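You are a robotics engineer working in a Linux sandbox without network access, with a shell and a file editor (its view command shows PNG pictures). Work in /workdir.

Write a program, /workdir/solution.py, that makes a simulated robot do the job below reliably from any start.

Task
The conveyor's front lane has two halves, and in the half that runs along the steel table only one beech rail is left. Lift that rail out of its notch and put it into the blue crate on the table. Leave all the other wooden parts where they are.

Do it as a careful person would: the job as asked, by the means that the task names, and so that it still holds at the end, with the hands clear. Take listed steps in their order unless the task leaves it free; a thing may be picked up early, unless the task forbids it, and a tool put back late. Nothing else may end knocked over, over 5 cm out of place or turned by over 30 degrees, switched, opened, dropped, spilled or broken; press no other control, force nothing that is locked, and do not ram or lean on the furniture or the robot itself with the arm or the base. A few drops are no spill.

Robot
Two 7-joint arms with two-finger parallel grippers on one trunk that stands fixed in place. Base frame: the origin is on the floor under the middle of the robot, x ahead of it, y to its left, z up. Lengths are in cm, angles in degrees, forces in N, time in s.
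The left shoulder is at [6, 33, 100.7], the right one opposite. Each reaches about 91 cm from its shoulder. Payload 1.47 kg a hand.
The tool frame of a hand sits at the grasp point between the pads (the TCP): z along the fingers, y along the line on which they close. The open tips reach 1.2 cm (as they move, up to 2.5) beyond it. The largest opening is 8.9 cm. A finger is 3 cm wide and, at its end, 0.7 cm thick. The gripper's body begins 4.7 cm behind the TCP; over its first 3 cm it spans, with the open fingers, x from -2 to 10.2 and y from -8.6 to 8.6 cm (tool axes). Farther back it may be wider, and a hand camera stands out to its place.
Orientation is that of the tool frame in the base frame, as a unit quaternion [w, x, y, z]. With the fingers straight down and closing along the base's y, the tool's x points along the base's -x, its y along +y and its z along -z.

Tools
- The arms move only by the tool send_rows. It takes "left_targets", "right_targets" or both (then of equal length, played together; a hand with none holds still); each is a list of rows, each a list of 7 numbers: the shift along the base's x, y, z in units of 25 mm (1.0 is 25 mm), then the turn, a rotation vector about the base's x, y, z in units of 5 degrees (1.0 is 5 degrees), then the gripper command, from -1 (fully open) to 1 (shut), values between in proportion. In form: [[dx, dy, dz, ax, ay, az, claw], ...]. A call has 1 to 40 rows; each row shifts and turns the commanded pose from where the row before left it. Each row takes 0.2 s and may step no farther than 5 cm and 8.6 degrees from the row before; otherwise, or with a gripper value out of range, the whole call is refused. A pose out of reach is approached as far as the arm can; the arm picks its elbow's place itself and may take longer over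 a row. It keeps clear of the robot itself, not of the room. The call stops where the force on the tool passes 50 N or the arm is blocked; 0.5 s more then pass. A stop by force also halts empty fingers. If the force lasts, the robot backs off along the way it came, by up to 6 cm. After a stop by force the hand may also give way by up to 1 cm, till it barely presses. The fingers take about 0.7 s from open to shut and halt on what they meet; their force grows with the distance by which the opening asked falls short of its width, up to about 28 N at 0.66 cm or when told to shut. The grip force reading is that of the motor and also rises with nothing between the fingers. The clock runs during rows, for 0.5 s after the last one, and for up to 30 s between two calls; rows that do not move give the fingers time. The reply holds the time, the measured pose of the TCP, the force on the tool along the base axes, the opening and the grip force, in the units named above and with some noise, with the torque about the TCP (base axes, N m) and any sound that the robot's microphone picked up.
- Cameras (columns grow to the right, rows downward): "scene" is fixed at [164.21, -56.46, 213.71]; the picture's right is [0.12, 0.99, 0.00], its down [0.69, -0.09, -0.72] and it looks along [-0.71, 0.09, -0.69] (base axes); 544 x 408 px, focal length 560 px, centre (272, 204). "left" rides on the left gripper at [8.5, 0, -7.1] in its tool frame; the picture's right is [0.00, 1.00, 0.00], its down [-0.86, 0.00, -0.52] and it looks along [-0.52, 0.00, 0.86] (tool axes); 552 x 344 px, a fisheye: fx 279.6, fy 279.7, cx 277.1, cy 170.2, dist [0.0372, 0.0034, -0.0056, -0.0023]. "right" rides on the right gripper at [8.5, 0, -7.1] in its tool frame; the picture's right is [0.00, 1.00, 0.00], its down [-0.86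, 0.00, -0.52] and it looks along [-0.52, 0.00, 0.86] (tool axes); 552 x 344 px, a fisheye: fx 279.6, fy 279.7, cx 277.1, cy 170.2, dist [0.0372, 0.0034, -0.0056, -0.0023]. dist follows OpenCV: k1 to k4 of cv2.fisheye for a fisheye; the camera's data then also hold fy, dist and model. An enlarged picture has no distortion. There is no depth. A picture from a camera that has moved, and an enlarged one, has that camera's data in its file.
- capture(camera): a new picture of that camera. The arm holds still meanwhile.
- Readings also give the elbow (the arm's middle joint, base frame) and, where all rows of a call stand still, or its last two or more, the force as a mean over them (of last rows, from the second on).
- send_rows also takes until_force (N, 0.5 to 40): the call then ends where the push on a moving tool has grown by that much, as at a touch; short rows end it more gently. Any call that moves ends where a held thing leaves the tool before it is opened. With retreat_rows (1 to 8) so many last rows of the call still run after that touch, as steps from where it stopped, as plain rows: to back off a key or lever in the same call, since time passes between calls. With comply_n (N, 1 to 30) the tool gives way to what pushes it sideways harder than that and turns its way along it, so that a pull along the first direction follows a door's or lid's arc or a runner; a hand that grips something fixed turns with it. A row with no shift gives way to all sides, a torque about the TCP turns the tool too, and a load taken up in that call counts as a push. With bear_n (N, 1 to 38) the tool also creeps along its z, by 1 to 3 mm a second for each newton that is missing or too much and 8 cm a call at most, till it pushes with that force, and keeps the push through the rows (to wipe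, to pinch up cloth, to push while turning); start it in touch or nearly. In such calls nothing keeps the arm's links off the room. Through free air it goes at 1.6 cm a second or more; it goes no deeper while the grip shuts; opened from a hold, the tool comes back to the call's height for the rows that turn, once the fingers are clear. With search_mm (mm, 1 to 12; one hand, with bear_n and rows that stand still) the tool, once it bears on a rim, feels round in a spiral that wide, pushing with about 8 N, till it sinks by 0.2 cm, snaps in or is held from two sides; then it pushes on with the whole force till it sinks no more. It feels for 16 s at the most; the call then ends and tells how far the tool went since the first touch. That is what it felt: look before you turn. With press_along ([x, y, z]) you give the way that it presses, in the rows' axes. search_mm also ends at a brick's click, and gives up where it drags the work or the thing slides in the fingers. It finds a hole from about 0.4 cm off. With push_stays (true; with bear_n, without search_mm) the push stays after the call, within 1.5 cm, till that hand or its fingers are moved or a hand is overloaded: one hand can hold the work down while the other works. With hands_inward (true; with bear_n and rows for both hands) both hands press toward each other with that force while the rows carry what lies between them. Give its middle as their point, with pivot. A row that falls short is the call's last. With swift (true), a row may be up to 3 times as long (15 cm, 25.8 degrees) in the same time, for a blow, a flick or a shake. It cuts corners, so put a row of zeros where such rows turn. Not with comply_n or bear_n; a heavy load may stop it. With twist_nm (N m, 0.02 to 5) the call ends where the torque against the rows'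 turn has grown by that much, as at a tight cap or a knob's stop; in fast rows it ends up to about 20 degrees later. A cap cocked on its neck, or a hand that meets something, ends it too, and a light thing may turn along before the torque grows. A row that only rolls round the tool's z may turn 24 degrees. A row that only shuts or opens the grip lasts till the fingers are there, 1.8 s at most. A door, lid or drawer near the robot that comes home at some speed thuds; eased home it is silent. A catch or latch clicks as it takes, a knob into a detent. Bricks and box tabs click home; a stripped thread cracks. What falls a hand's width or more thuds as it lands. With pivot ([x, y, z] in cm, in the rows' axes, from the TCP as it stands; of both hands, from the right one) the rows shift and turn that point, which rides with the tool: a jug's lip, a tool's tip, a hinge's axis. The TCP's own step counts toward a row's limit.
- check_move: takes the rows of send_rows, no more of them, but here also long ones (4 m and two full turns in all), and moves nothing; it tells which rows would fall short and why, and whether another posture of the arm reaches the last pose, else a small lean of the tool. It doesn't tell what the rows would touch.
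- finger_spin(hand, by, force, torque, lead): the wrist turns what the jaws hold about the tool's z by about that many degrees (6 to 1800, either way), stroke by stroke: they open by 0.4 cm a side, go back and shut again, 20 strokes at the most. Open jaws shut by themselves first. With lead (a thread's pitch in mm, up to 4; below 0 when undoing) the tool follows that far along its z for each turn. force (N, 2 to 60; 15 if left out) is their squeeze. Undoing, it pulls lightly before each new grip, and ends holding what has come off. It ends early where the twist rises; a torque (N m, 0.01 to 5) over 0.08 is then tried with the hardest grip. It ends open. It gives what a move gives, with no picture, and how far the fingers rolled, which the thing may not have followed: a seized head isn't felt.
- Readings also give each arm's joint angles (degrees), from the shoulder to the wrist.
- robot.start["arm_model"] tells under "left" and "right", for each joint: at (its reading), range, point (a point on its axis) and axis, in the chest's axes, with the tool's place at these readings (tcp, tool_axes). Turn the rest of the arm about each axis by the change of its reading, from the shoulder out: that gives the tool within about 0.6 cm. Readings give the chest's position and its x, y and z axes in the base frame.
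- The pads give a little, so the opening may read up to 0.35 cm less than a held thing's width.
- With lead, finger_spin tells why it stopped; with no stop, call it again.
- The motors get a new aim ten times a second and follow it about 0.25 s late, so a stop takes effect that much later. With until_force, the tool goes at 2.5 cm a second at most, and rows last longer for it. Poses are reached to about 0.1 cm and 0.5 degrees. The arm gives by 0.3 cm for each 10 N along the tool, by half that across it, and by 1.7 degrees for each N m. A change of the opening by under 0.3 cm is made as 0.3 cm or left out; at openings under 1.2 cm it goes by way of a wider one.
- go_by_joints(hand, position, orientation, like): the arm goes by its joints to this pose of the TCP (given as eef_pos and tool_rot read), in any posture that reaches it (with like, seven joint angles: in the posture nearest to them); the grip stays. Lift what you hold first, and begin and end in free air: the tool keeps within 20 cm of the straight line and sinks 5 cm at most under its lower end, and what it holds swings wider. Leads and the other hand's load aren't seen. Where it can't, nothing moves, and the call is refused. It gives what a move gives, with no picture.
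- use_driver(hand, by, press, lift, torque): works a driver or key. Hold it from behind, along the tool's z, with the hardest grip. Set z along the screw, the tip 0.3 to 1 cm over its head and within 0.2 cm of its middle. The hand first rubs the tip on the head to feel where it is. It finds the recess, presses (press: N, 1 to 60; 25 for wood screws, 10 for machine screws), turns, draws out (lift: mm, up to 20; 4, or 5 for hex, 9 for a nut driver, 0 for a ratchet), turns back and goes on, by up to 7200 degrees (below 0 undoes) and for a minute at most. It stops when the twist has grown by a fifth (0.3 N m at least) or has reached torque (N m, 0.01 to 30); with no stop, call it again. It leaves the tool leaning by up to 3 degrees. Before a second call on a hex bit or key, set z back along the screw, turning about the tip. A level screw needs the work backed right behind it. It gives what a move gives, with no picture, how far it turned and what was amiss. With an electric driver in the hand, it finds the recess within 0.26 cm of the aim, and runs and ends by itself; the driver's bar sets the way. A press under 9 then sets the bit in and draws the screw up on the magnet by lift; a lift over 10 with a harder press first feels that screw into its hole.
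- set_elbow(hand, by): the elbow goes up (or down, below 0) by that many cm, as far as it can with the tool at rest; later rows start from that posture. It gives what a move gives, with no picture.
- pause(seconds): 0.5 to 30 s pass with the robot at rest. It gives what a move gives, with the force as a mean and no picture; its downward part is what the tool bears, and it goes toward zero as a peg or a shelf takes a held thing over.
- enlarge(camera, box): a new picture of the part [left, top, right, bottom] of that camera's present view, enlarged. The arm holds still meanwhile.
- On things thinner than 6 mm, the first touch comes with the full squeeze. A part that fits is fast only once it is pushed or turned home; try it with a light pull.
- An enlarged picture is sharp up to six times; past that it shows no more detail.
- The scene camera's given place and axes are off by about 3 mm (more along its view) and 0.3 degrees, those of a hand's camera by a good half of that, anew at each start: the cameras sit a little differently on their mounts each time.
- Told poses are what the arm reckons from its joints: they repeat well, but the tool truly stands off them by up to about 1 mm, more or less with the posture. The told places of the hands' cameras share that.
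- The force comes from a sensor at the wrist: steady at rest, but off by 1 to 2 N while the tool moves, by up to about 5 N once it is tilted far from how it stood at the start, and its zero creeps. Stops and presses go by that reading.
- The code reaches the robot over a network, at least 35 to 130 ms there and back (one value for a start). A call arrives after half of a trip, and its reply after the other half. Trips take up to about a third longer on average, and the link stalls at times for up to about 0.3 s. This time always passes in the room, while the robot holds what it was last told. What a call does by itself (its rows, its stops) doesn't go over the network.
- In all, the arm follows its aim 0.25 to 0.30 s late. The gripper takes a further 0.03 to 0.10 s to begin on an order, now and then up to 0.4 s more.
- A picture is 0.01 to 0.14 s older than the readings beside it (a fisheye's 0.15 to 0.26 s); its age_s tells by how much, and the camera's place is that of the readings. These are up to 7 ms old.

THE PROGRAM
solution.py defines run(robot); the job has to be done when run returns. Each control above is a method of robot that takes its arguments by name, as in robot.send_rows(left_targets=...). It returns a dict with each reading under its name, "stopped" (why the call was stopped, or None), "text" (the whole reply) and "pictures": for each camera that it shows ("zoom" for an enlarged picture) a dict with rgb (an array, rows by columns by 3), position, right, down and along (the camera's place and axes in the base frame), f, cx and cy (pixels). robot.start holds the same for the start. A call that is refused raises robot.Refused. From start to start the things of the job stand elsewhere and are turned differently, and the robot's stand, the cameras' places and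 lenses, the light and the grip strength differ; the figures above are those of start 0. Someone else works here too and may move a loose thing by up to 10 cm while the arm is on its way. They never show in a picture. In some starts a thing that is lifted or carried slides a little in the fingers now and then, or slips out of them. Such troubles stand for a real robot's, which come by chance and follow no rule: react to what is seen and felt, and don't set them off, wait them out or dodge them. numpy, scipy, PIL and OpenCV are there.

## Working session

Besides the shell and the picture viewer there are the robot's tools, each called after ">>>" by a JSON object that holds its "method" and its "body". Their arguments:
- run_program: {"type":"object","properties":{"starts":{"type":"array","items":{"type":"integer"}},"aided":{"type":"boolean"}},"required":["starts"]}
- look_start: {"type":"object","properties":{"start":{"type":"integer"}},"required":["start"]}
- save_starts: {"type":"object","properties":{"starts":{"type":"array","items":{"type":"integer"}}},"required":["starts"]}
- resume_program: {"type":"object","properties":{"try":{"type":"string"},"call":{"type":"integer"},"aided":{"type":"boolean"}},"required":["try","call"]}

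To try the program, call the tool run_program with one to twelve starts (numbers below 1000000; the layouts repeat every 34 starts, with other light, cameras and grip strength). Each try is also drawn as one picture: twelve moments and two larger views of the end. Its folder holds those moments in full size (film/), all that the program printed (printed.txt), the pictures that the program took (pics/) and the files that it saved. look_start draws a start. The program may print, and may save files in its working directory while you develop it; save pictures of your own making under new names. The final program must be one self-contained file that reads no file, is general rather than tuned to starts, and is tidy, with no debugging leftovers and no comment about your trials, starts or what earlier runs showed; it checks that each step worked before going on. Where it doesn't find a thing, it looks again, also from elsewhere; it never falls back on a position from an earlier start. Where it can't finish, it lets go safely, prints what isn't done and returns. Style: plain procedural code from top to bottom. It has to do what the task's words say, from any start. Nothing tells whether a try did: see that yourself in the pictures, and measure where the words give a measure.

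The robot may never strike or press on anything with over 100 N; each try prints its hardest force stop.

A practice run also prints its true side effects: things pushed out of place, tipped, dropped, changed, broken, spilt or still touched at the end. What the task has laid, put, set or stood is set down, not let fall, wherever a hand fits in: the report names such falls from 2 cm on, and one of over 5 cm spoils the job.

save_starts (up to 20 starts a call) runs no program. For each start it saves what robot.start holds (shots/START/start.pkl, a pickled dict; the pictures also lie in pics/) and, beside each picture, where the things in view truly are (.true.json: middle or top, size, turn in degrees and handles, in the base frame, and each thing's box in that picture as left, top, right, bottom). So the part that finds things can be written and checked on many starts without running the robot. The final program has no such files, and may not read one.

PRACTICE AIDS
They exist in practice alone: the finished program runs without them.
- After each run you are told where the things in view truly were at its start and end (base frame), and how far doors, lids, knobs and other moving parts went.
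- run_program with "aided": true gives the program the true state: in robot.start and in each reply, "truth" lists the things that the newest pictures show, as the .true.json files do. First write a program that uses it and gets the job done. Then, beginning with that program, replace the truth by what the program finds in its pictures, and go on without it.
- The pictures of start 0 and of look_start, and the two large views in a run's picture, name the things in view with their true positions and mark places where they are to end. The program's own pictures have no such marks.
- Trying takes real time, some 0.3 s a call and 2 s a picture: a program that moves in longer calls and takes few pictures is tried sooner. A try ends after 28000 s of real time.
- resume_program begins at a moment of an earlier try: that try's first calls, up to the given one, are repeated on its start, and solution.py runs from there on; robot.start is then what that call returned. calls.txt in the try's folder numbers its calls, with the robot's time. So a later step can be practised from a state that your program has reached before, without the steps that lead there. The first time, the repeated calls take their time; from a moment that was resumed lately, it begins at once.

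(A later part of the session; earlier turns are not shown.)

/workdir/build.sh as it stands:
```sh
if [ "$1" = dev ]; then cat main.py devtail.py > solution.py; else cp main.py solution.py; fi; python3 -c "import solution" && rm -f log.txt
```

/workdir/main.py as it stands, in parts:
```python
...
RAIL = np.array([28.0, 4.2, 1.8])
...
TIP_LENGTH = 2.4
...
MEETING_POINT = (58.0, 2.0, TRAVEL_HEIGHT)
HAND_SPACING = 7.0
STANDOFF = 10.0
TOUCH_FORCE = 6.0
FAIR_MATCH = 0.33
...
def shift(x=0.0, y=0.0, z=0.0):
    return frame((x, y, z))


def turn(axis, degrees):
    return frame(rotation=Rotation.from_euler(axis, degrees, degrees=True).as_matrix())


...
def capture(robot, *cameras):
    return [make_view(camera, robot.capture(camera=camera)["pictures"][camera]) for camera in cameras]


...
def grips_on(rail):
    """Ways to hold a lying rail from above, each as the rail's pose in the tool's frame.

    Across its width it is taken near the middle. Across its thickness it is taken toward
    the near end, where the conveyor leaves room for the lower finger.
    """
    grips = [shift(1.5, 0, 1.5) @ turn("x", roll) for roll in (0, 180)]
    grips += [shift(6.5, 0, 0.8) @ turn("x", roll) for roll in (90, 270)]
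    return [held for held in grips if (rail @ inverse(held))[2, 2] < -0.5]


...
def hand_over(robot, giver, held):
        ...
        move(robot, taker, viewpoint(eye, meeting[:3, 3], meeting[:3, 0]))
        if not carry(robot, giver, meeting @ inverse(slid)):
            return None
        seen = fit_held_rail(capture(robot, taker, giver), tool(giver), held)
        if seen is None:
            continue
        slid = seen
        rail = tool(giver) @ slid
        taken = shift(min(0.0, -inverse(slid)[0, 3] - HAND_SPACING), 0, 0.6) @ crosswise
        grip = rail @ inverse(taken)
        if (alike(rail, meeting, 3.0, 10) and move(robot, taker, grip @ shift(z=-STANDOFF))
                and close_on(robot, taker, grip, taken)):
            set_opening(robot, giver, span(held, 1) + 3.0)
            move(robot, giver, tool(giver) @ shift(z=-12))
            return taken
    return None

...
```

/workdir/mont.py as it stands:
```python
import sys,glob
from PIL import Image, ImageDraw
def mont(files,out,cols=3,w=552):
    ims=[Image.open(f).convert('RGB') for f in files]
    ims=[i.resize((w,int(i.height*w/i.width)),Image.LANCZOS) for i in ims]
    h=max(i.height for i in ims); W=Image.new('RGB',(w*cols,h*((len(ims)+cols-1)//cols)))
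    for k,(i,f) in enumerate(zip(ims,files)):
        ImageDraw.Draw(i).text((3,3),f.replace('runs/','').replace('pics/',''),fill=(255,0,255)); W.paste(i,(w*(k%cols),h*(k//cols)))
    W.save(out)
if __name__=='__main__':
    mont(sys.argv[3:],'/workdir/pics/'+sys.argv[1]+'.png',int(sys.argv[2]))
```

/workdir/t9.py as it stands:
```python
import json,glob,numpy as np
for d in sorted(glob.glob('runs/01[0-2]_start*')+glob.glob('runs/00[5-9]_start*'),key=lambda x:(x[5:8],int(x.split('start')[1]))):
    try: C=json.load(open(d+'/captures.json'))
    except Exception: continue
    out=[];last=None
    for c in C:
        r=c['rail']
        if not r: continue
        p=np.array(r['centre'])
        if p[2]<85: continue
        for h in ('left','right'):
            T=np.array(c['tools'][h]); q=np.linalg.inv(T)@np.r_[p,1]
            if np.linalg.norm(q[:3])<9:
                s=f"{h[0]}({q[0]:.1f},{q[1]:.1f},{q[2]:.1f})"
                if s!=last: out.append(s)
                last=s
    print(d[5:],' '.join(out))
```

View /workdir/runs/017_start136/film.png

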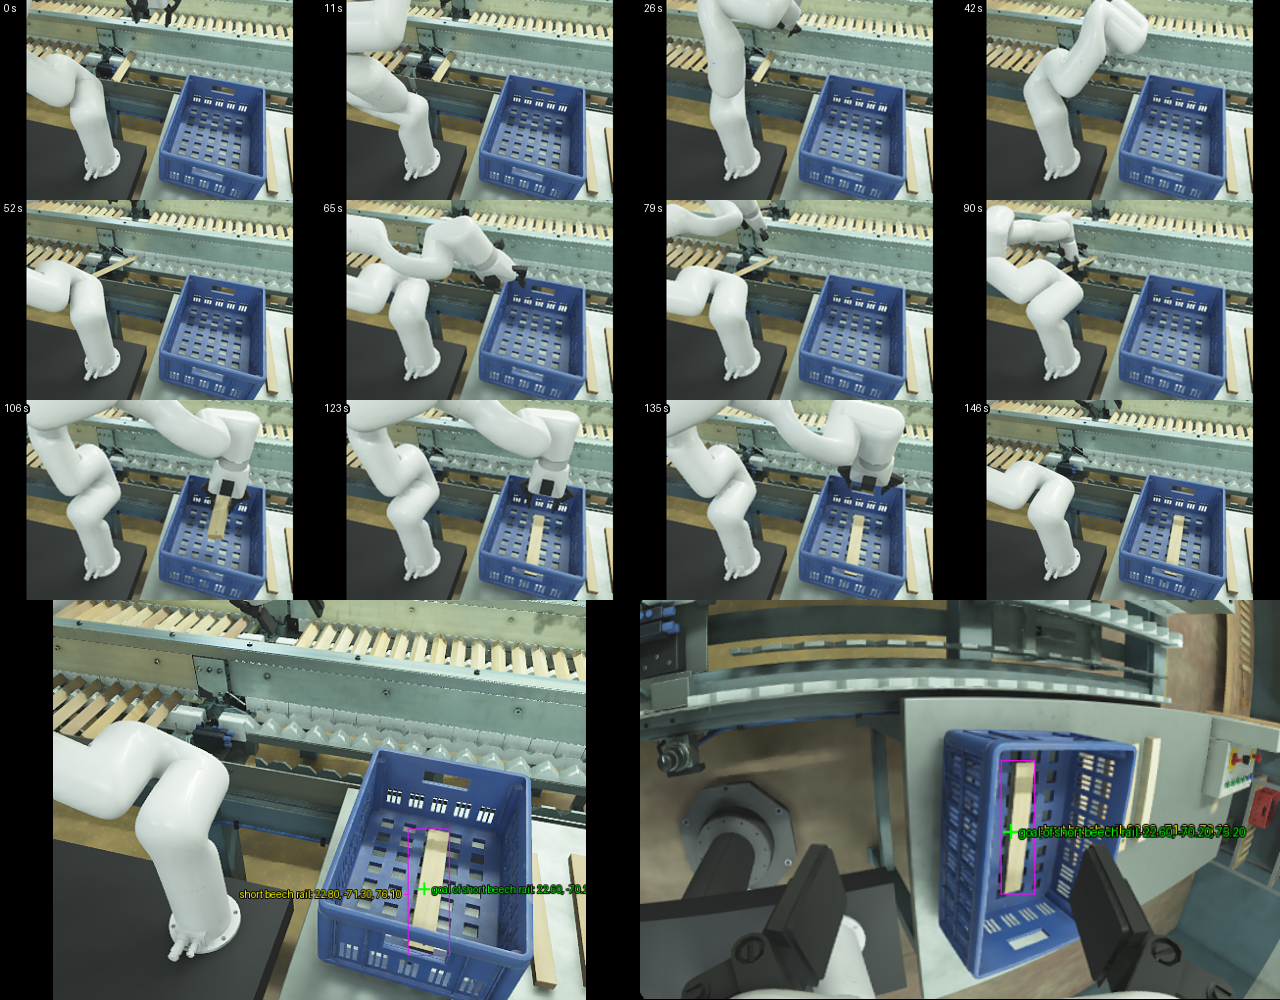

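```bash
cd /workdir && cat > solution.py <<'E'
import numpy as np
from scipy.spatial.transform import Rotation
def show(robot, r):
    c = robot.capture(camera="right")
    t = [t for t in c.get("truth", []) if t["name"] == "short beech rail"]
    w, x, y, z = r["right_tool_rot"]
    R = Rotation.from_quat([x, y, z, w]).as_matrix()
    q = np.round(R.T @ (np.array(t[0]["centre"]) - r["right_eef_pos"]), 2) if t else None
    print(r["time"], r["right_eef_pos"], r["right_contact_force"], r["right_ft_torque"], r["right_finger_gap"], r["right_grasp_force"], q, t and (t[0]["yaw"], t[0]["tilt"]), r.get("stopped"))
def run(robot):
    show(robot, robot.start)
    for i in range(10):
        r = robot.send_rows(right_targets=[[0, 0, 0.6, 0, 0, 0, 1]])
        show(robot, r)
E
```

```text
(no output)
```

>>> {"method": "resume_program", "body": {"try": "017_start136", "call": 25, "aided": true}}

```text
start 136: the program ran to its end; ended at 51 s after 21 calls; force stops 0; side effects: brace b is still touched; picture: runs/018_start136/film.png
truly, at the start (base frame, cm): short beech rail middle [64.5, -18.8, 72.8], turned 0.0 degrees; good crate top [22.6, -70.2, 75.2], turned 177.0 degrees
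truly, at the end (base frame, cm): short beech rail middle [60.3, -16.9, 93.0], turned 15.0 degrees; good crate top [22.6, -70.2, 75.2], turned 177.0 degrees; pressure knob middle [42.5, -10.7, 70.5], turned to 1440.0 degrees (shut 0.0, open 1440.0); white plastic chip middle [76.9, 2.3, 73.8], turned -78.0 degrees; thin beech stretcher middle [64.6, 9.4, 72.5], turned 0.0 degrees; stained beech stretcher middle [64.4, 16.2, 72.5], turned 0.0 degrees; thin beech stretcher middle [64.5, 22.9, 72.5], turned 0.0 degrees; thin beech stretcher middle [64.5, 29.6, 72.5], turned 0.0 degrees
truly, parts that move: pressure knob turns from 0 (shut) to 1440 (open) degrees: 1440 at the start, 1440 to 1440 on the way, 1440 at the end
42.1 [59.07, -19.31, 80.81] [0.2, -0.3, -1.4] [0.02, 0.05, 0.01] 4.21 25.9 [1.52 0.07 1.51] (0.0, 45) None
42.9 [59.0, -19.28, 82.32] [0.2, -0.3, -1.8] [-0.03, -0.02, -0.01] 4.37 1.1 [1.27 0.22 3.62] (12.0, 35) None
43.8 [59.05, -19.28, 83.82] [0.3, -0.8, -1.9] [0.08, 0.07, 0.03] 4.33 26.0 [1.22 0.22 3.76] (15.0, 36) None
44.6 [59.03, -19.3, 85.34] [0.2, -0.2, -1.3] [-0.04, 0.04, 0.02] 4.33 26.4 [1.24 0.22 3.79] (15.0, 36) None
45.6 [59.03, -19.35, 86.85] [0.1, -0.1, -1.7] [-0.01, 0.04, 0.0] 4.33 26.0 [1.24 0.2  3.83] (15.0, 36) None
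46.4 [59.02, -19.32, 88.39] [-0.2, 0.3, -1.3] [-0.09, 0.0, -0.03] 4.33 25.7 [1.24 0.24 3.7 ] (15.0, 36) None
47.3 [59.03, -19.34, 89.88] [-0.2, -0.3, -1.5] [0.0, 0.01, -0.02] 4.33 25.7 [1.24 0.22 3.84] (15.0, 36) None
48.1 [59.02, -19.35, 91.35] [0.0, -1.0, -1.6] [0.07, 0.03, 0.01] 4.33 26.2 [1.24 0.26 3.76] (15.0, 36) None
48.9 [59.04, -19.3, 92.82] [0.0, -0.1, -1.7] [0.01, 0.03, 0.0] 4.33 25.6 [1.23 0.21 3.77] (15.0, 37) None
49.8 [59.02, -19.3, 94.36] [0.2, 0.0, -1.5] [-0.03, 0.04, 0.0] 4.33 25.7 [1.24 0.23 3.8 ] (15.0, 37) None
50.6 [59.09, -19.35, 95.87] [0.1, -0.4, -1.3] [-0.03, 0.03, -0.01] 4.33 25.8 [1.17 0.28 3.78] (15.0, 37) None
```

```bash
cd /workdir && cp solution.py probe1.py && sh build.sh && cmp main.py solution.py && echo restored; ls runs | tail -3; ls runs/018_start136/pics
```

```text
restored
017_start136
017_start156
018_start136
033_right.json
033_right.png
035_right.json
035_right.png
037_right.json
037_right.png
039_right.json
039_right.png
041_right.json
041_right.png
043_right.json
043_right.png
046_right.json
046_right.png
048_right.json
048_right.png
050_right.json
050_right.png
052_right.json
052_right.png
054_right.json
054_right.png
```

```bash
cd /workdir && ls runs/017_start136/pics | grep png | head -12; python3 mont.py a 2 runs/017_start136/pics/011_right.png runs/017_start136/pics/013_right.png runs/017_start136/pics/015_right.png runs/017_start136/pics/025_right.png runs/018_start136/pics/033_right.png runs/018_start136/pics/054_right.png
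```

```text
000_left.png
000_right.png
000_scene.png
006_scene.png
007_left.png
008_right.png
011_right.png
013_right.png
015_right.png
025_right.png
039_scene.png
040_left.png
```

View /workdir/pics/a.png

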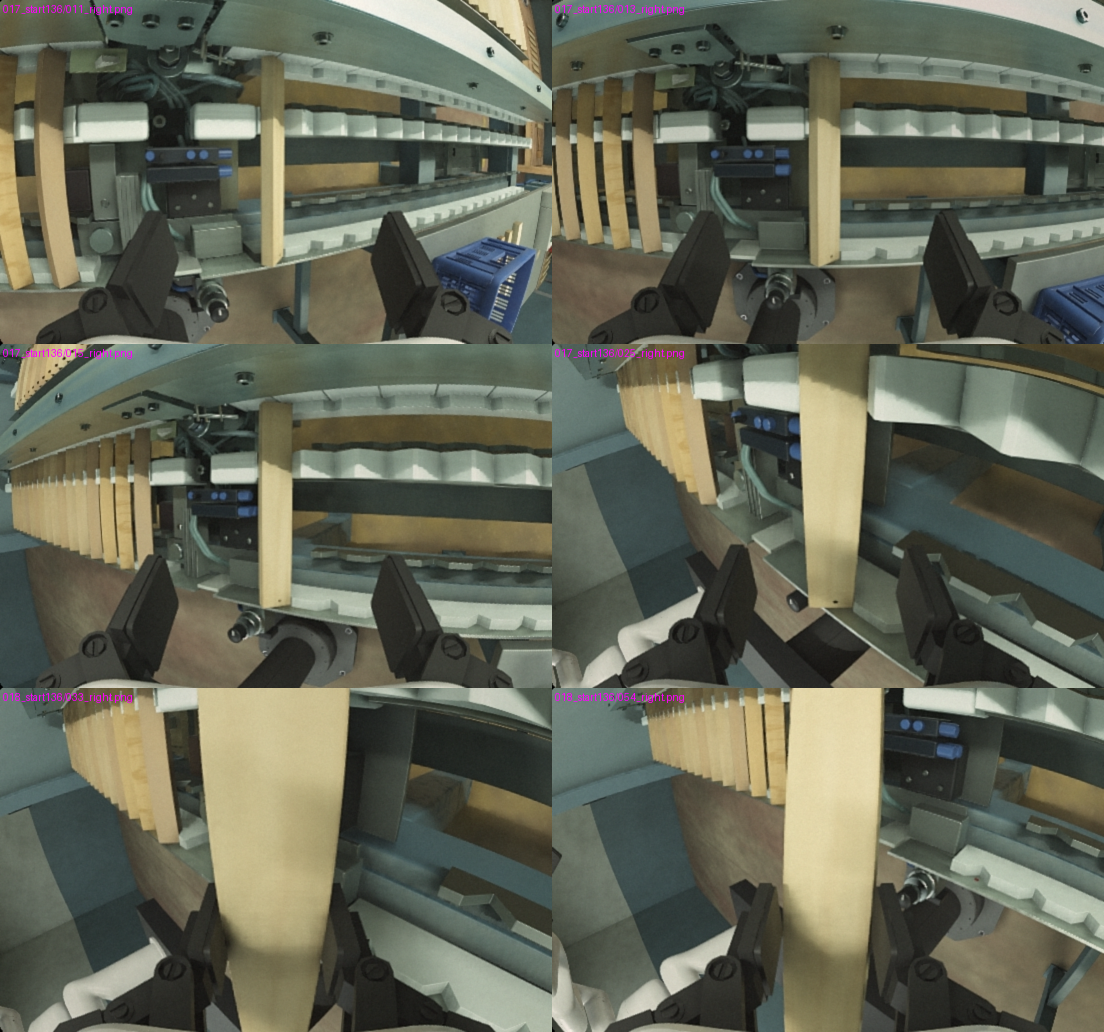

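```bash
cd /workdir && cp main.py main_v1.py && python3 - <<'E'
s=open('main.py').read()
s=s.replace('''HAND_SPACING = 7.0
''','''HAND_SPACING = 7.0
GRIP_DEPTH = 0.6
''')
s=s.replace('''    Across its width it is taken near the middle. Across its thickness it is taken toward
    the near end, where the conveyor leaves room for the lower finger.
    """
    grips = [shift(1.5, 0, 1.5) @ turn("x", roll) for roll in (0, 180)]
''','''    Across its width it is taken near the middle, and well inside the pads unless it lies flat
    on something. Across its thickness it is taken toward the near end, where the conveyor
    leaves room for the lower finger.
    """
    depth = TIP_LENGTH - RAIL[2] / 2 if abs(rail[2, 2]) > 0.9 else GRIP_DEPTH
    grips = [shift(1.5, 0, depth) @ turn("x", roll) for roll in (0, 180)]
''')
s=s.replace("HAND_SPACING), 0, 0.6) @ crosswise","HAND_SPACING), 0, GRIP_DEPTH) @ crosswise")
open('main.py','w').write(s)
E
diff main_v1.py main.py; sh build.sh dev
```

```text
39a40
> GRIP_DEPTH = 0.6
487,488c488,490
<     Across its width it is taken near the middle. Across its thickness it is taken toward
<     the near end, where the conveyor leaves room for the lower finger.
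---
>     Across its width it is taken near the middle, and well inside the pads unless it lies flat
>     on something. Across its thickness it is taken toward the near end, where the conveyor
>     leaves room for the lower finger.
490c492,493
<     grips = [shift(1.5, 0, 1.5) @ turn("x", roll) for roll in (0, 180)]
---
>     depth = TIP_LENGTH - RAIL[2] / 2 if abs(rail[2, 2]) > 0.9 else GRIP_DEPTH
>     grips = [shift(1.5, 0, depth) @ turn("x", roll) for roll in (0, 180)]
594c597
<         taken = shift(min(0.0, -inverse(slid)[0, 3] - HAND_SPACING), 0, 0.6) @ crosswise
---
>         taken = shift(min(0.0, -inverse(slid)[0, 3] - HAND_SPACING), 0, GRIP_DEPTH) @ crosswise
```

>>> {"method": "run_program", "body": {"starts": [102,136,170,204,238,272,122,190,224,258], "aided": true}}

```text
start 102: the program ran to its end; ended at 96 s after 48 calls; force stops 0; side effects: none; picture: runs/019_start102/film.png
truly, at the start (base frame, cm): short beech rail middle [64.5, -18.8, 72.8], turned 0.0 degrees; good crate top [22.6, -70.2, 75.2], turned 177.0 degrees; blue crate middle [22.6, -70.2, 82.5], turned 177.0 degrees
truly, at the end (base frame, cm): short beech rail middle [22.5, -72.1, 76.1], turned -1.0 degrees; good crate top [22.6, -70.2, 75.2], turned 177.0 degrees
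truly, parts that move: pressure knob turns from 0 (shut) to 1440 (open) degrees: 1440 at the start, 1440 to 1440 on the way, 1440 at the end
Done: the rail lies in the crate.

start 136: the program ran to its end; ended at 75 s after 42 calls; force stops 0; side effects: none; picture: runs/019_start136/film.png
truly, at the start (base frame, cm): short beech rail middle [64.5, -18.8, 72.8], turned 0.0 degrees; good crate top [22.6, -70.2, 75.2], turned 177.0 degrees
truly, at the end (base frame, cm): short beech rail middle [27.1, -65.7, 76.1], turned 18.0 degrees; good crate top [22.6, -70.2, 75.2], turned 177.0 degrees
truly, parts that move: pressure knob turns from 0 (shut) to 1440 (open) degrees: 1440 at the start, 1440 to 1440 on the way, 1440 at the end
Done: the rail lies in the crate.

start 170: the program ran to its end; ended at 94 s after 48 calls; force stops 0; side effects: none; picture: runs/019_start170/film.png
truly, at the start (base frame, cm): short beech rail middle [64.5, -18.8, 72.8], turned 0.0 degrees; good crate top [22.6, -70.2, 75.2], turned 177.0 degrees; pressure knob middle [42.5, -10.7, 70.5], turned to 1440.0 degrees (shut 0.0, open 1440.0)
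truly, at the end (base frame, cm): short beech rail middle [22.8, -70.2, 76.1], turned -3.0 degrees; good crate top [22.6, -70.2, 75.2], turned 177.0 degrees
truly, parts that move: pressure knob turns from 0 (shut) to 1440 (open) degrees: 1440 at the start, 1440 to 1440 on the way, 1440 at the end
Done: the rail lies in the crate.

start 204: the program ran to its end; ended at 99 s after 48 calls; force stops 0; side effects: none; picture: runs/019_start204/film.png
truly, at the start (base frame, cm): short beech rail middle [64.5, -18.8, 72.8], turned 0.0 degrees; good crate top [22.6, -70.2, 75.2], turned 177.0 degrees; pressure knob middle [42.5, -10.7, 70.5], turned to 1440.0 degrees (shut 0.0, open 1440.0)
truly, at the end (base frame, cm): short beech rail middle [23.6, -70.1, 76.1], turned -2.0 degrees; good crate top [22.6, -70.2, 75.2], turned 177.0 degrees
truly, parts that move: pressure knob turns from 0 (shut) to 1440 (open) degrees: 1440 at the start, 1440 to 1440 on the way, 1440 at the end
Done: the rail lies in the crate.

start 238: the program ran to its end; ended at 93 s after 48 calls; force stops 0; side effects: none; picture: runs/019_start238/film.png
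truly, at the start (base frame, cm): short beech rail middle [64.5, -18.8, 72.8], turned 0.0 degrees; good crate top [22.6, -70.2, 75.2], turned 177.0 degrees
truly, at the end (base frame, cm): short beech rail middle [23.2, -70.2, 76.1], turned -3.0 degrees; good crate top [22.6, -70.2, 75.2], turned 177.0 degrees
truly, parts that move: pressure knob turns from 0 (shut) to 1440 (open) degrees: 1440 at the start, 1440 to 1440 on the way, 1440 at the end
Done: the rail lies in the crate.

start 272: the program ran to its end; ended at 96 s after 48 calls; force stops 0; side effects: none; picture: runs/019_start272/film.png
truly, at the start (base frame, cm): short beech rail middle [64.5, -18.8, 72.8], turned 0.0 degrees; good crate top [22.6, -70.2, 75.2], turned 177.0 degrees
truly, at the end (base frame, cm): short beech rail middle [23.0, -70.1, 76.1], turned -3.0 degrees; good crate top [22.6, -70.2, 75.2], turned 177.0 degrees
truly, parts that move: pressure knob turns from 0 (shut) to 1440 (open) degrees: 1440 at the start, 1440 to 1440 on the way, 1440 at the end
Done: the rail lies in the crate.

start 122: the program ran to its end; ended at 91 s after 48 calls; force stops 0; side effects: none; picture: runs/019_start122/film.png
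truly, at the start (base frame, cm): short beech rail middle [69.5, -18.8, 72.8], turned 0.0 degrees; good crate top [37.6, -65.3, 75.2], turned 178.0 degrees; pressure knob middle [47.5, -10.7, 70.5], turned to 1440.0 degrees (shut 0.0, open 1440.0); blue crate middle [37.6, -65.3, 82.5], turned 178.0 degrees
truly, at the end (base frame, cm): short beech rail middle [38.4, -65.3, 76.1], turned -2.0 degrees; good crate top [37.6, -65.3, 75.2], turned 178.0 degrees; blue crate middle [37.6, -65.3, 82.5], turned 178.0 degrees
truly, parts that move: pressure knob turns from 0 (shut) to 1440 (open) degrees: 1440 at the start, 1440 to 1440 on the way, 1440 at the end; walking beam slides from 0 (shut) to 67 (open) mm: 0 at the start, 0 to 0 on the way, 0 at the end
Done: the rail lies in the crate.

start 190: the program ran to its end; ended at 148 s after 78 calls; force stops 0; side effects: none; picture: runs/019_start190/film.png
truly, at the start (base frame, cm): short beech rail middle [69.5, -18.8, 72.8], turned 0.0 degrees; good crate top [37.6, -65.3, 75.2], turned 178.0 degrees; pressure knob middle [47.5, -10.7, 70.5], turned to 1440.0 degrees (shut 0.0, open 1440.0); blue crate middle [37.6, -65.3, 82.5], turned 178.0 degrees
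truly, at the end (base frame, cm): short beech rail middle [37.6, -65.5, 76.1], turned -1.0 degrees; good crate top [37.6, -65.3, 75.2], turned 178.0 degrees; blue crate middle [37.6, -65.3, 82.5], turned 178.0 degrees
truly, parts that move: pressure knob turns from 0 (shut) to 1440 (open) degrees: 1440 at the start, 1440 to 1440 on the way, 1440 at the end; walking beam slides from 0 (shut) to 67 (open) mm: 0 at the start, 0 to 0 on the way, 0 at the end
Done: the rail lies in the crate.

start 224: the program ran to its end; ended at 96 s after 48 calls; force stops 0; side effects: none; picture: runs/019_start224/film.png
truly, at the start (base frame, cm): short beech rail middle [69.5, -18.8, 72.8], turned 0.0 degrees; good crate top [37.6, -65.3, 75.2], turned 178.0 degrees
truly, at the end (base frame, cm): short beech rail middle [37.9, -65.3, 76.1], turned -2.0 degrees; good crate top [37.6, -65.3, 75.2], turned 179.0 degrees; blue crate middle [37.6, -65.3, 82.5], turned 179.0 degrees
truly, parts that move: pressure knob turns from 0 (shut) to 1440 (open) degrees: 1440 at the start, 1440 to 1440 on the way, 1440 at the end; walking beam slides from 0 (shut) to 67 (open) mm: 0 at the start, 0 to 0 on the way, 0 at the end
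Done: the rail lies in the crate.

start 258: the program ran to its end; ended at 94 s after 48 calls; force stops 0; side effects: none; picture: runs/019_start258/film.png
truly, at the start (base frame, cm): short beech rail middle [69.5, -18.8, 72.8], turned 0.0 degrees; good crate top [37.6, -65.3, 75.2], turned 178.0 degrees; blue crate middle [37.6, -65.3, 82.5], turned 178.0 degrees
truly, at the end (base frame, cm): short beech rail middle [38.1, -65.5, 76.1], turned -1.0 degrees; good crate top [37.6, -65.3, 75.2], turned 178.0 degrees; blue crate middle [37.6, -65.3, 82.5], turned 178.0 degrees
truly, parts that move: pressure knob turns from 0 (shut) to 1440 (open) degrees: 1440 at the start, 1440 to 1440 on the way, 1440 at the end; walking beam slides from 0 (shut) to 67 (open) mm: 0 at the start, 0 to 0 on the way, 0 at the end
Done: the rail lies in the crate.
```

```bash
cd /workdir && python3 sm.py 019 | cut -c1-700; sed -i "s#for d in sorted(.*#import sys\nfor d in sorted(glob.glob('runs/'+sys.argv[1]+'_start*')):#" t9.py; python3 t9.py 019; grep -h "force on" runs/019*/log.txt | cut -c1-150
```

```text
start102 e 99 K0.9 s0.93 | R 0.16,0.17,-0.09 r45/45 p0.1 s1.05 | lone 0.84 [right 1.5 right 6.5 left 6.5] | pre s0.75 0.26,-0.0 | K0.7 s0.69 | 'right' False [21.2 -70.8 73.6] [5.9 0.3] 'the held thing left the tool; the comma' 0.0 16.7 [-151 60 87 136 -70 67 -18] | K0.5 s0.82 | R 0.29,-0.01,0.02 r13/0 p0.4 s1.03
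start122 e 111 K0.1 s0.69 | R -0.13,0.03,0.0 r47/45 p0.4 s1.03 | lone 0.87 [right 1.5 right 6.5 left 6.5] | pre s0.72 0.03,0.0 | K0.7 s0.63 | K0.5 s0.69 | R -0.08,0.04,-0.07 r-2/0 p0.8 s0.86
start136 e 113 K0.1 s0.81 | R -0.0,0.53,0.14 r45/45 p0.3 s0.97 | lone 0.83 [right 1.5 right 6.5 left 6.5] | pre s0.7 0.47,0.08 | 'right' False [21.0 -70.2 98.0] [7.8 5.9] 'the held thing left the tool; the comm' 0.0 13.6 [-99 -21 35 128 15 75 -68] | K0.0 s0.76 | R 0.21,0.21,0.07 r-9/180 p0.6 s1.06
start170 e 99 K0.5 s0.77 | R -0.03,0.33,-0.07 r46/45 p0.1 s0.98 | lone 0.93 [right 1.5 right 6.5 left 6.5] | pre s0.73 0.36,-0.04 | K0.2 s0.61 | K0.3 s0.76 | R 0.11,0.36,0.03 r3/0 p-0.7 s0.94
start190 e 107 K0.8 s0.89 | R 0.01,0.27,-0.0 r46/45 p0.4 s0.98 | lone 0.78 [right 1.5 right 6.5 left 6.5] | pre s0.72 0.24,-0.03 | 'right' False [68.0 -19.0 78.2] [0.0 0.4] 'the held thing left the tool; the comma' 0.0 11.9 [-41 68 57 88 -7 46 -3] | K0.9 s0.76 | R -22.61,-68.98,19.71 r31/5 p21.5 s0.44 | R 0.05,0.26,0.17 r-4/5 p5.8 s1.01 | lone  [right 1.5] | pre s0.79 0.06,0.18 | K0.1 s0.70 | K0.5 s0.82 | R 0.09,0.25,0.28 r4/0 p0.0 s1.00
start204 e 114 K0.3 s0.77 | R -0.11,0.49,0.04 r46/45 p0.4 s1.01 | lone 0.82 [right 1.5 right 6.5 left 6.5] | pre s0.71 0.49,0.03 | K0.9 s0.63 | K0.3 s0.75 | R 0.12,0.56,0.11 r3/0 p-0.0 s0.96
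start224 e 108 K0.6 s0.91 | R -0.02,0.24,-0.05 r47/45 p-0.0 s1.04 | lone 0.89 [right 1.5 right 6.5 left 6.5] | pre s0.74 0.25,-0.04 | K0.3 s0.71 | K0.5 s0.83 | R 0.19,0.19,0.08 r4/0 p-0.3 s0.90
start238 e 114 K0.4 s0.84 | R -0.47,0.49,0.16 r47/45 p0.7 s1.01 | lone 0.90 [right 1.5 right 6.5 left 6.5] | pre s0.64 0.29,-0.05 | K0.1 s0.68 | K0.4 s0.79 | R -0.47,0.31,0.33 r3/0 p0.3 s1.03
start258 e 108 K0.8 s0.82 | R -0.21,0.27,0.07 r46/45 p0.1 s1.05 | lone 0.86 [right 1.5 right 6.5 left 6.5] | pre s0.74 0.24,0.05 | K0.4 s0.75 | K0.8 s0.81 | R -0.2,0.13,0.19 r1/0 p-0.3 s1.03
start272 e 99 K0.9 s0.84 | R -0.11,0.06,-0.06 r48/45 p0.6 s1.03 | lone 0.83 [right 1.5 right 6.5 left 6.5] | pre s0.73 0.08,-0.03 | K0.4 s0.54 | K0.6 s0.77 | R 0.05,0.01,0.11 r3/0 p0.2 s0.97
019_start102 r(1.4,-0.0,3.5)
019_start122 r(1.6,-0.0,0.7) r(1.7,-0.0,0.7)
019_start136 
019_start170 r(1.5,0.1,0.4) r(1.5,0.1,0.5)
019_start190 r(1.5,-0.0,1.6)
019_start204 r(1.5,0.0,0.5)
019_start224 r(1.5,0.0,0.5)
019_start238 r(1.9,-0.1,0.4) r(2.0,-0.1,0.4)
019_start258 r(1.7,0.0,1.1)
019_start272 r(1.6,0.0,1.4)
move ('right', False, [36.8, -65.3, 73.6], [4.0, 0.2], 'stopped in row 11 (right hand): the force on the tool changed by as mu', 4.22, 27.4, [-101, 26
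move ('right', False, [21.2, -70.0, 73.6], [4.0, 0.2], 'stopped in row 11 (right hand): the force on the tool changed by as mu', 4.2, 24.3, [-148, 47,
move ('right', False, [36.1, -65.4, 73.6], [4.0, 0.3], 'stopped in row 10 (right hand): the force on the tool changed by as mu', 4.2, 20.2, [-111, 33,
move ('right', False, [22.0, -69.9, 73.6], [3.9, 0.3], 'stopped in row 11 (right hand): the force on the tool changed by as mu', 4.2, 27.5, [-95, 10, 
move ('right', False, [36.3, -65.4, 73.6], [4.0, 0.6], 'stopped in row 10 (right hand): the force on the tool changed by as mu', 4.21, 27.8, [-97, 23,
move ('right', False, [21.1, -70.0, 73.6], [4.0, 0.4], 'stopped in row 11 (right hand): the force on the tool changed by as mu', 4.2, 27.6, [-94, 10, 
move ('right', False, [36.5, -65.4, 73.6], [4.0, 0.2], 'stopped in row 11 (right hand): the force on the tool changed by as mu', 4.2, 22.1, [-108, 31,
move ('right', False, [21.5, -70.0, 73.6], [4.0, 0.1], 'stopped in row 11 (right hand): the force on the tool changed by as mu', 4.21, 21.3, [-150, 62
```

```bash
cd /workdir && for s in 136 190; do echo == $s; grep -A12 "^set_opening ('right', 0.0" runs/019_start$s/log.txt | head -14 | cut -c1-170; done
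```

```text
== 136
set_opening ('right', 0.0, 4.17, 25.8, [0.3, -1.8, -0.2]) cpu 0.0 t 37.5
move ('right', True, [63.0, -18.8, 78.3], [0.1, 0.6], '', 4.17, 25.9, [-38, 52, 47, 103, 15, 41, -16], 'elb', [28, -46, 116]) cpu 0.0 t 39.5
move ('right', True, [59.0, -18.8, 80.3], [0.1, 0.1], '', 4.17, 25.6, [-45, 45, 52, 114, 18, 38, -17], 'elb', [25, -46, 119]) cpu 0.0 t 41.1
move ('right', True, [59.0, -18.8, 109.0], [0.1, 0.2], '', 4.21, 25.6, [-59, 21, 68, 96, 26, 72, -1], 'elb', [16, -41, 127]) cpu 0.0 t 44.0
move ('left', True, [43.6, 8.5, 117.1], [0.0, 0.6], '', 8.89, 0.0, [36, -32, -10, 131, 30, 46, 19], 'elb', [-3, 40, 128]) cpu 0.0 t 46.0
move ('right', False, [21.0, -70.2, 98.0], [7.8, 5.9], 'stopped in row 20 (right hand): the held thing left the tool; the comm', 0.0, 13.6, [-99, -21, 35, 128, 15, 75, -6
set_opening ('right', 0.0, 0.0, 14.2, [0.3, 0.1, -0.3]) cpu 0.0 t 51.5
move ('left', True, [44.3, 9.8, 116.5], [0.1, 0.3], '', 8.89, 0.1, [33, -32, -9, 130, 26, 48, 20], 'elb', [-3, 40, 128]) cpu 0.0 t 52.7
move ('right', True, [43.5, -38.2, 115.4], [0.0, 0.1], '', 8.89, 0.1, [-79, -60, 43, 120, 35, 83, -44], 'elb', [5, -9, 119]) cpu 0.0 t 56.1
      score 0.76 
find_crate ([0.0, 0.0, 0.0], [0.0, 0.0, -0.5]) cpu 1.5 t 56.1
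move ('right', True, [21.2, -81.5, 101.9], [0.1, 0.2], '', 8.89, 0.2, [-95, 21, 11, 85, 25, 94, -77], 'elb', [6, -48, 126]) cpu 0.0 t 62.2
move ('right', True, [21.9, -70.2, 104.5], [0.1, 0.3], '', 8.89, 0.0, [-96, -21, 14, 128, 32, 70, -90], 'elb', [8, -27, 130]) cpu 0.0 t 64.1
move ('right', True, [22.6, -58.8, 101.9], [0.1, 0.1], '', 8.89, 0.0, [-87, -68, 19, 165, 42, 56, -93], 'elb', [6, -8, 116]) cpu 0.0 t 66.0
== 190
set_opening ('right', 0.0, 4.16, 22.1, [-1.5, -3.4, 2.9]) cpu 0.0 t 38.9
move ('right', False, [68.0, -19.0, 78.2], [0.0, 0.4], 'stopped in row 8 (right hand): the held thing left the tool; the comma', 0.0, 11.9, [-41, 68, 57, 88, -7, 46, -3],
set_opening ('right', 0.0, 0.0, 12.1, [0.0, 0.6, 0.4]) cpu 0.0 t 42.1
set_opening ('right', 6.6, 6.63, 0.0, [0.1, 0.7, 0.5]) cpu 0.0 t 43.9
move ('right', True, [68.0, -19.0, 98.0], [0.0, 0.0], '', 6.63, 0.1, [-45, 52, 66, 83, 0, 63, 7], 'elb', [27, -47, 117]) cpu 0.0 t 46.3
move ('left', True, [53.9, 17.8, 114.3], [0.0, 0.2], '', 8.87, 0.1, [-5, -25, 17, 130, 35, 34, 1], 'elb', [-2, 31, 129]) cpu 0.0 t 47.6
move ('right', True, [54.2, -27.0, 113.2], [0.0, 0.2], '', 8.87, 0.1, [-132, 33, 146, 132, -33, 38, 34], 'elb', [0, -44, 128]) cpu 0.0 t 50.2
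      score 0.76 
find_crate ([0.08, 0.87, 0.0], [0.0, 0.0, 1.4]) cpu 1.5 t 50.2
move ('right', True, [36.7, -77.6, 101.9], [0.1, 0.3], '', 8.87, 0.2, [-123, 62, 94, 86, -29, 87, -28], 'elb', [-4, -58, 115]) cpu 0.0 t 57.0
move ('right', True, [36.8, -66.2, 104.5], [0.1, 0.2], '', 8.87, 0.2, [-149, 57, 117, 125, -41, 66, -17], 'elb', [-12, -49, 119]) cpu 0.0 t 59.0
move ('right', True, [36.9, -54.8, 101.9], [0.0, 0.3], '', 8.87, 0.2, [-157, 64, 137, 153, -66, 62, 9], 'elb', [-15, -46, 117]) cpu 0.0 t 60.9
      score 0.39 
      score 0.44 
```

```bash
cd /workdir && sed -i 's/tool(hand)\[2, 3\] < goal\[2, 3\] + 2))/tool(hand)[2, 3] < goal[2, 3] + 3))/' main.py && grep -n "goal\[2, 3\]" main.py && cat mkfault.py faults.py
```

```text
629:            if last_chance or not holds(hand) or (touched and tool(hand)[2, 3] < goal[2, 3] + 2):
import sys,json
F={}
for a in sys.argv[1:]:
    s,f=a.split(':'); t=json.load(open(f'shots/{int(s)%34}/pics/000_scene.true.json'))['things']; F[tuple(t[1]['top'][:2])]=f
open('solution.py','w').write(open('main.py').read()+open('devtail.py').read()+f'\nFAULTS={F}\n'+open('faults.py').read())

# ================= injected faults (dev only)
_F={'n':0}
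def _fault():
    k=_SEEN.get('good crate'); key=tuple(k['top'][:2]) if k else None
    return _F.setdefault('f',FAULTS.get(key))
def _let(robot,h,gap,n=3):
    robot.send_rows(**{h+'_targets':[[0,0,0,0,0,0,1-2*gap/8.9]]*n}); set_opening(robot,h,0); _p('   !! fault',_fault(),_SEEN['short beech rail'])
_carry=carry
def carry(robot,hand,goal,step=3.0):
    o=_carry(robot,hand,goal,step); _F['n']+=1; f=_fault(); n=_F['n']
    if (f,n) in (('drop1',1),('drop2',2),('drop3',3)): _let(robot,hand,6); return holds(hand)
    if f=='dropmid' and n==2:
        move(robot,hand,shift(z=8)@tool(hand)); _let(robot,hand,6); return holds(hand)
    if f and f.startswith('swing') and n==3:
        _let(robot,hand,float(f[5:]),2); return holds(hand)
    if f in('rim','table','wall') and hand=='right' and abs(goal[2,3]-HOVER_HEIGHT)<.1 and not _F.get('did'):
        _F['did']=1; k=_SEEN['good crate']; K=pointing_away(frame(k['top'])@turn('z',k['yaw']),SHOULDER['right'])
        g={'rim':K@shift(-11,0,19.5)@turn('z',-40)@shift(-6,-5),'wall':K@shift(0,9,8),'table':K@shift(0,-25,4)}[f]@turn('x',180)
        if f=='rim': g=K@shift(-12,-7.5,19.5)@turn('z',-40)@turn('x',180)
        if f=='wall': g=K@shift(-2,3,10)@turn('z',-50)@turn('x',180)
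        move(robot,hand,at_height(g,HOVER_HEIGHT)); move(robot,hand,g,step=1,until_force=5); _let(robot,hand,7); move(robot,hand,at_height(g,HOVER_HEIGHT)); return holds(hand)
    return o
_survey=survey
def survey(robot):
    c,r,v=_survey(robot); f=_fault()
    if f=='crate': c=c@shift(6,8)@turn('z',15)
    if f=='rail': r=frame(-7*levelled(pointing_away(r,np.zeros(3)))[:3,1])@r
    return c,r,v
_ho=hand_over
def hand_over(robot,giver,held):
    if _fault()=='nohand' and not _F.get('did'):
        _F['did']=1; carry(robot,giver,frame(MEETING_POINT)@turn('x',135)); return None
    return _ho(robot,giver,held)
```

```bash
cd /workdir && python3 mkfault.py 35:drop1 36:drop2 39:swing1.85 47:rim 42:crate 43:rail 44:nohand 45:table 46:wall 49:rim && python3 -c "import solution" && rm -f log.txt
```

```text
(no output)
```

>>> {"method": "run_program", "body": {"starts": [35,36,39,47,42,43,44,45,46,49], "aided": true}}

```text
start 35: the program ran to its end; ended at 286 s after 166 calls; force stops 0; side effects: none; picture: runs/020_start35/film.png
truly, at the start (base frame, cm): short beech rail middle [58.9, 32.4, 72.8], turned 45.0 degrees; good crate top [56.1, -41.8, 75.2], turned -140.0 degrees; pressure knob middle [37.6, 22.5, 70.5], turned to 1440.0 degrees (shut 0.0, open 1440.0)
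truly, at the end (base frame, cm): short beech rail middle [55.3, -42.9, 77.3], turned 40.0 degrees; good crate top [56.1, -41.8, 75.2], turned -140.0 degrees; blue crate middle [56.1, -41.8, 82.5], turned -140.0 degrees
truly, parts that move: pressure knob turns from 0 (shut) to 1440 (open) degrees: 1440 at the start, 1440 to 1440 on the way, 1440 at the end
Done: the rail lies in the crate.

start 36: the program ran to its end; ended at 168 s after 91 calls; force stops 0; side effects: none; picture: runs/020_start36/film.png
truly, at the start (base frame, cm): short beech rail middle [65.9, 39.5, 72.8], turned 45.0 degrees; good crate top [68.9, -26.4, 75.2], turned -127.0 degrees
truly, at the end (base frame, cm): short beech rail middle [68.9, -26.6, 76.1], turned 52.0 degrees; good crate top [68.9, -26.4, 75.2], turned -127.0 degrees; blue crate middle [68.9, -26.4, 82.5], turned -127.0 degrees
truly, parts that move: pressure knob turns from 0 (shut) to 1440 (open) degrees: 1440 at the start, 1440 to 1440 on the way, 1440 at the end
Done: the rail lies in the crate.

start 39: the program ran to its end; ended at 107 s after 57 calls; force stops 0; side effects: none; picture: runs/020_start39/film.png
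truly, at the start (base frame, cm): short beech rail middle [62.4, 35.9, 72.8], turned 45.0 degrees; good crate top [64.9, -27.9, 75.2], turned 65.0 degrees; pressure knob middle [41.2, 26.0, 70.5], turned to 1440.0 degrees (shut 0.0, open 1440.0)
truly, at the end (base frame, cm): short beech rail middle [65.2, -28.6, 76.1], turned 64.0 degrees; good crate top [64.9, -27.9, 75.2], turned 65.0 degrees; blue crate middle [64.9, -27.9, 82.5], turned 65.0 degrees
truly, parts that move: pressure knob turns from 0 (shut) to 1440 (open) degrees: 1440 at the start, 1440 to 1440 on the way, 1440 at the end
Done: the rail lies in the crate.

start 47: the program ran to its end; ended at 123 s after 67 calls; force stops 0; side effects: none; picture: runs/020_start47/film.png
truly, at the start (base frame, cm): short beech rail middle [62.4, 35.9, 72.8], turned 45.0 degrees; good crate top [57.6, -34.2, 75.2], turned 45.0 degrees
truly, at the end (base frame, cm): short beech rail middle [57.9, -34.4, 76.1], turned 45.0 degrees; good crate top [57.6, -34.2, 75.2], turned 45.0 degrees; blue crate middle [57.6, -34.2, 82.5], turned 45.0 degrees
truly, parts that move: pressure knob turns from 0 (shut) to 1440 (open) degrees: 1440 at the start, 1440 to 1440 on the way, 1440 at the end
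Done: the rail lies in the crate.

start 42: the program ran to its end; ended at 117 s after 61 calls; force stops 0; side effects: none; picture: runs/020_start42/film.png
truly, at the start (base frame, cm): short beech rail middle [62.4, 28.9, 72.8], turned 45.0 degrees; good crate top [70.6, -28.5, 75.2], turned -113.0 degrees; pressure knob middle [41.1, 19.0, 70.5], turned to 1440.0 degrees (shut 0.0, open 1440.0)
truly, at the end (base frame, cm): short beech rail middle [70.6, -29.2, 76.1], turned 67.0 degrees; good crate top [70.6, -28.5, 75.2], turned -113.0 degrees; blue crate middle [70.6, -28.5, 82.5], turned -113.0 degrees
truly, parts that move: pressure knob turns from 0 (shut) to 1440 (open) degrees: 1440 at the start, 1440 to 1440 on the way, 1440 at the end; walking beam slides from 0 (shut) to 67 (open) mm: 0 at the start, 0 to 0 on the way, 0 at the end
Done: the rail lies in the crate.

start 43: the program ran to its end; ended at 146 s after 85 calls; force stops 0; side effects: none; picture: runs/020_start43/film.png
truly, at the start (base frame, cm): short beech rail middle [69.5, 35.9, 72.8], turned 45.0 degrees; good crate top [66.0, -34.3, 75.2], turned 140.0 degrees
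truly, at the end (base frame, cm): short beech rail middle [64.9, -33.1, 76.1], turned -41.0 degrees; good crate top [66.0, -34.3, 75.2], turned 140.0 degrees; blue crate middle [66.0, -34.3, 82.5], turned 140.0 degrees
truly, parts that move: pressure knob turns from 0 (shut) to 1440 (open) degrees: 1440 at the start, 1440 to 1440 on the way, 1440 at the end
Done: the rail lies in the crate.

start 44: the program ran to its end; ended at 188 s after 97 calls; force stops 0; side effects: none; picture: runs/020_start44/film.png
truly, at the start (base frame, cm): short beech rail middle [62.4, 28.9, 72.8], turned 45.0 degrees; good crate top [58.5, -37.5, 75.2], turned 44.0 degrees; pressure knob middle [41.1, 19.0, 70.5], turned to 1440.0 degrees (shut 0.0, open 1440.0)
truly, at the end (base frame, cm): short beech rail middle [58.5, -37.9, 76.1], turned 44.0 degrees; good crate top [58.5, -37.5, 75.2], turned 44.0 degrees; blue crate middle [58.5, -37.5, 82.5], turned 44.0 degrees
truly, parts that move: pressure knob turns from 0 (shut) to 1440 (open) degrees: 1440 at the start, 1440 to 1440 on the way, 1440 at the end
Done: the rail lies in the crate.

start 45: the program ran to its end; ended at 101 s after 55 calls; force stops 0; side effects: brace b was dropped, not set down; short beech rail was let fall 20 cm into its place; picture: runs/020_start45/film.png
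truly, at the start (base frame, cm): short beech rail middle [65.9, 39.5, 72.8], turned 45.0 degrees; good crate top [72.3, -21.4, 75.2], turned -137.0 degrees
truly, at the end (base frame, cm): short beech rail middle [76.9, -26.7, 76.1], turned 42.0 degrees; good crate top [72.3, -21.4, 75.2], turned -137.0 degrees; blue crate middle [72.3, -21.4, 82.5], turned -137.0 degrees
truly, parts that move: pressure knob turns from 0 (shut) to 1440 (open) degrees: 1440 at the start, 1440 to 1440 on the way, 1440 at the end
Done: the rail lies in the crate.

start 46: the program ran to its end; ended at 106 s after 59 calls; force stops 0; side effects: brace b was dropped, not set down; short beech rail was let fall 8 cm into its place; picture: runs/020_start46/film.png
truly, at the start (base frame, cm): short beech rail middle [62.4, 35.9, 72.8], turned 45.0 degrees; good crate top [70.6, -19.5, 75.2], turned -149.0 degrees
truly, at the end (base frame, cm): short beech rail middle [66.9, -19.0, 76.1], turned -10.0 degrees; good crate top [70.6, -19.5, 75.2], turned -149.0 degrees; blue crate middle [70.6, -19.5, 82.5], turned -149.0 degrees
truly, parts that move: pressure knob turns from 0 (shut) to 1440 (open) degrees: 1440 at the start, 1440 to 1440 on the way, 1440 at the end
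Done: the rail lies in the crate.

start 49: the program ran to its end; ended at 126 s after 67 calls; force stops 0; side effects: none; picture: runs/020_start49/film.png
truly, at the start (base frame, cm): short beech rail middle [69.5, 35.9, 72.8], turned 45.0 degrees; good crate top [74.3, -25.1, 75.2], turned 24.0 degrees
truly, at the end (base frame, cm): short beech rail middle [74.6, -25.2, 76.1], turned 25.0 degrees; good crate top [74.3, -25.1, 75.2], turned 24.0 degrees; blue crate middle [74.3, -25.1, 82.5], turned 24.0 degrees
truly, parts that move: pressure knob turns from 0 (shut) to 1440 (open) degrees: 1440 at the start, 1440 to 1440 on the way, 1440 at the end
Done: the rail lies in the crate.
```

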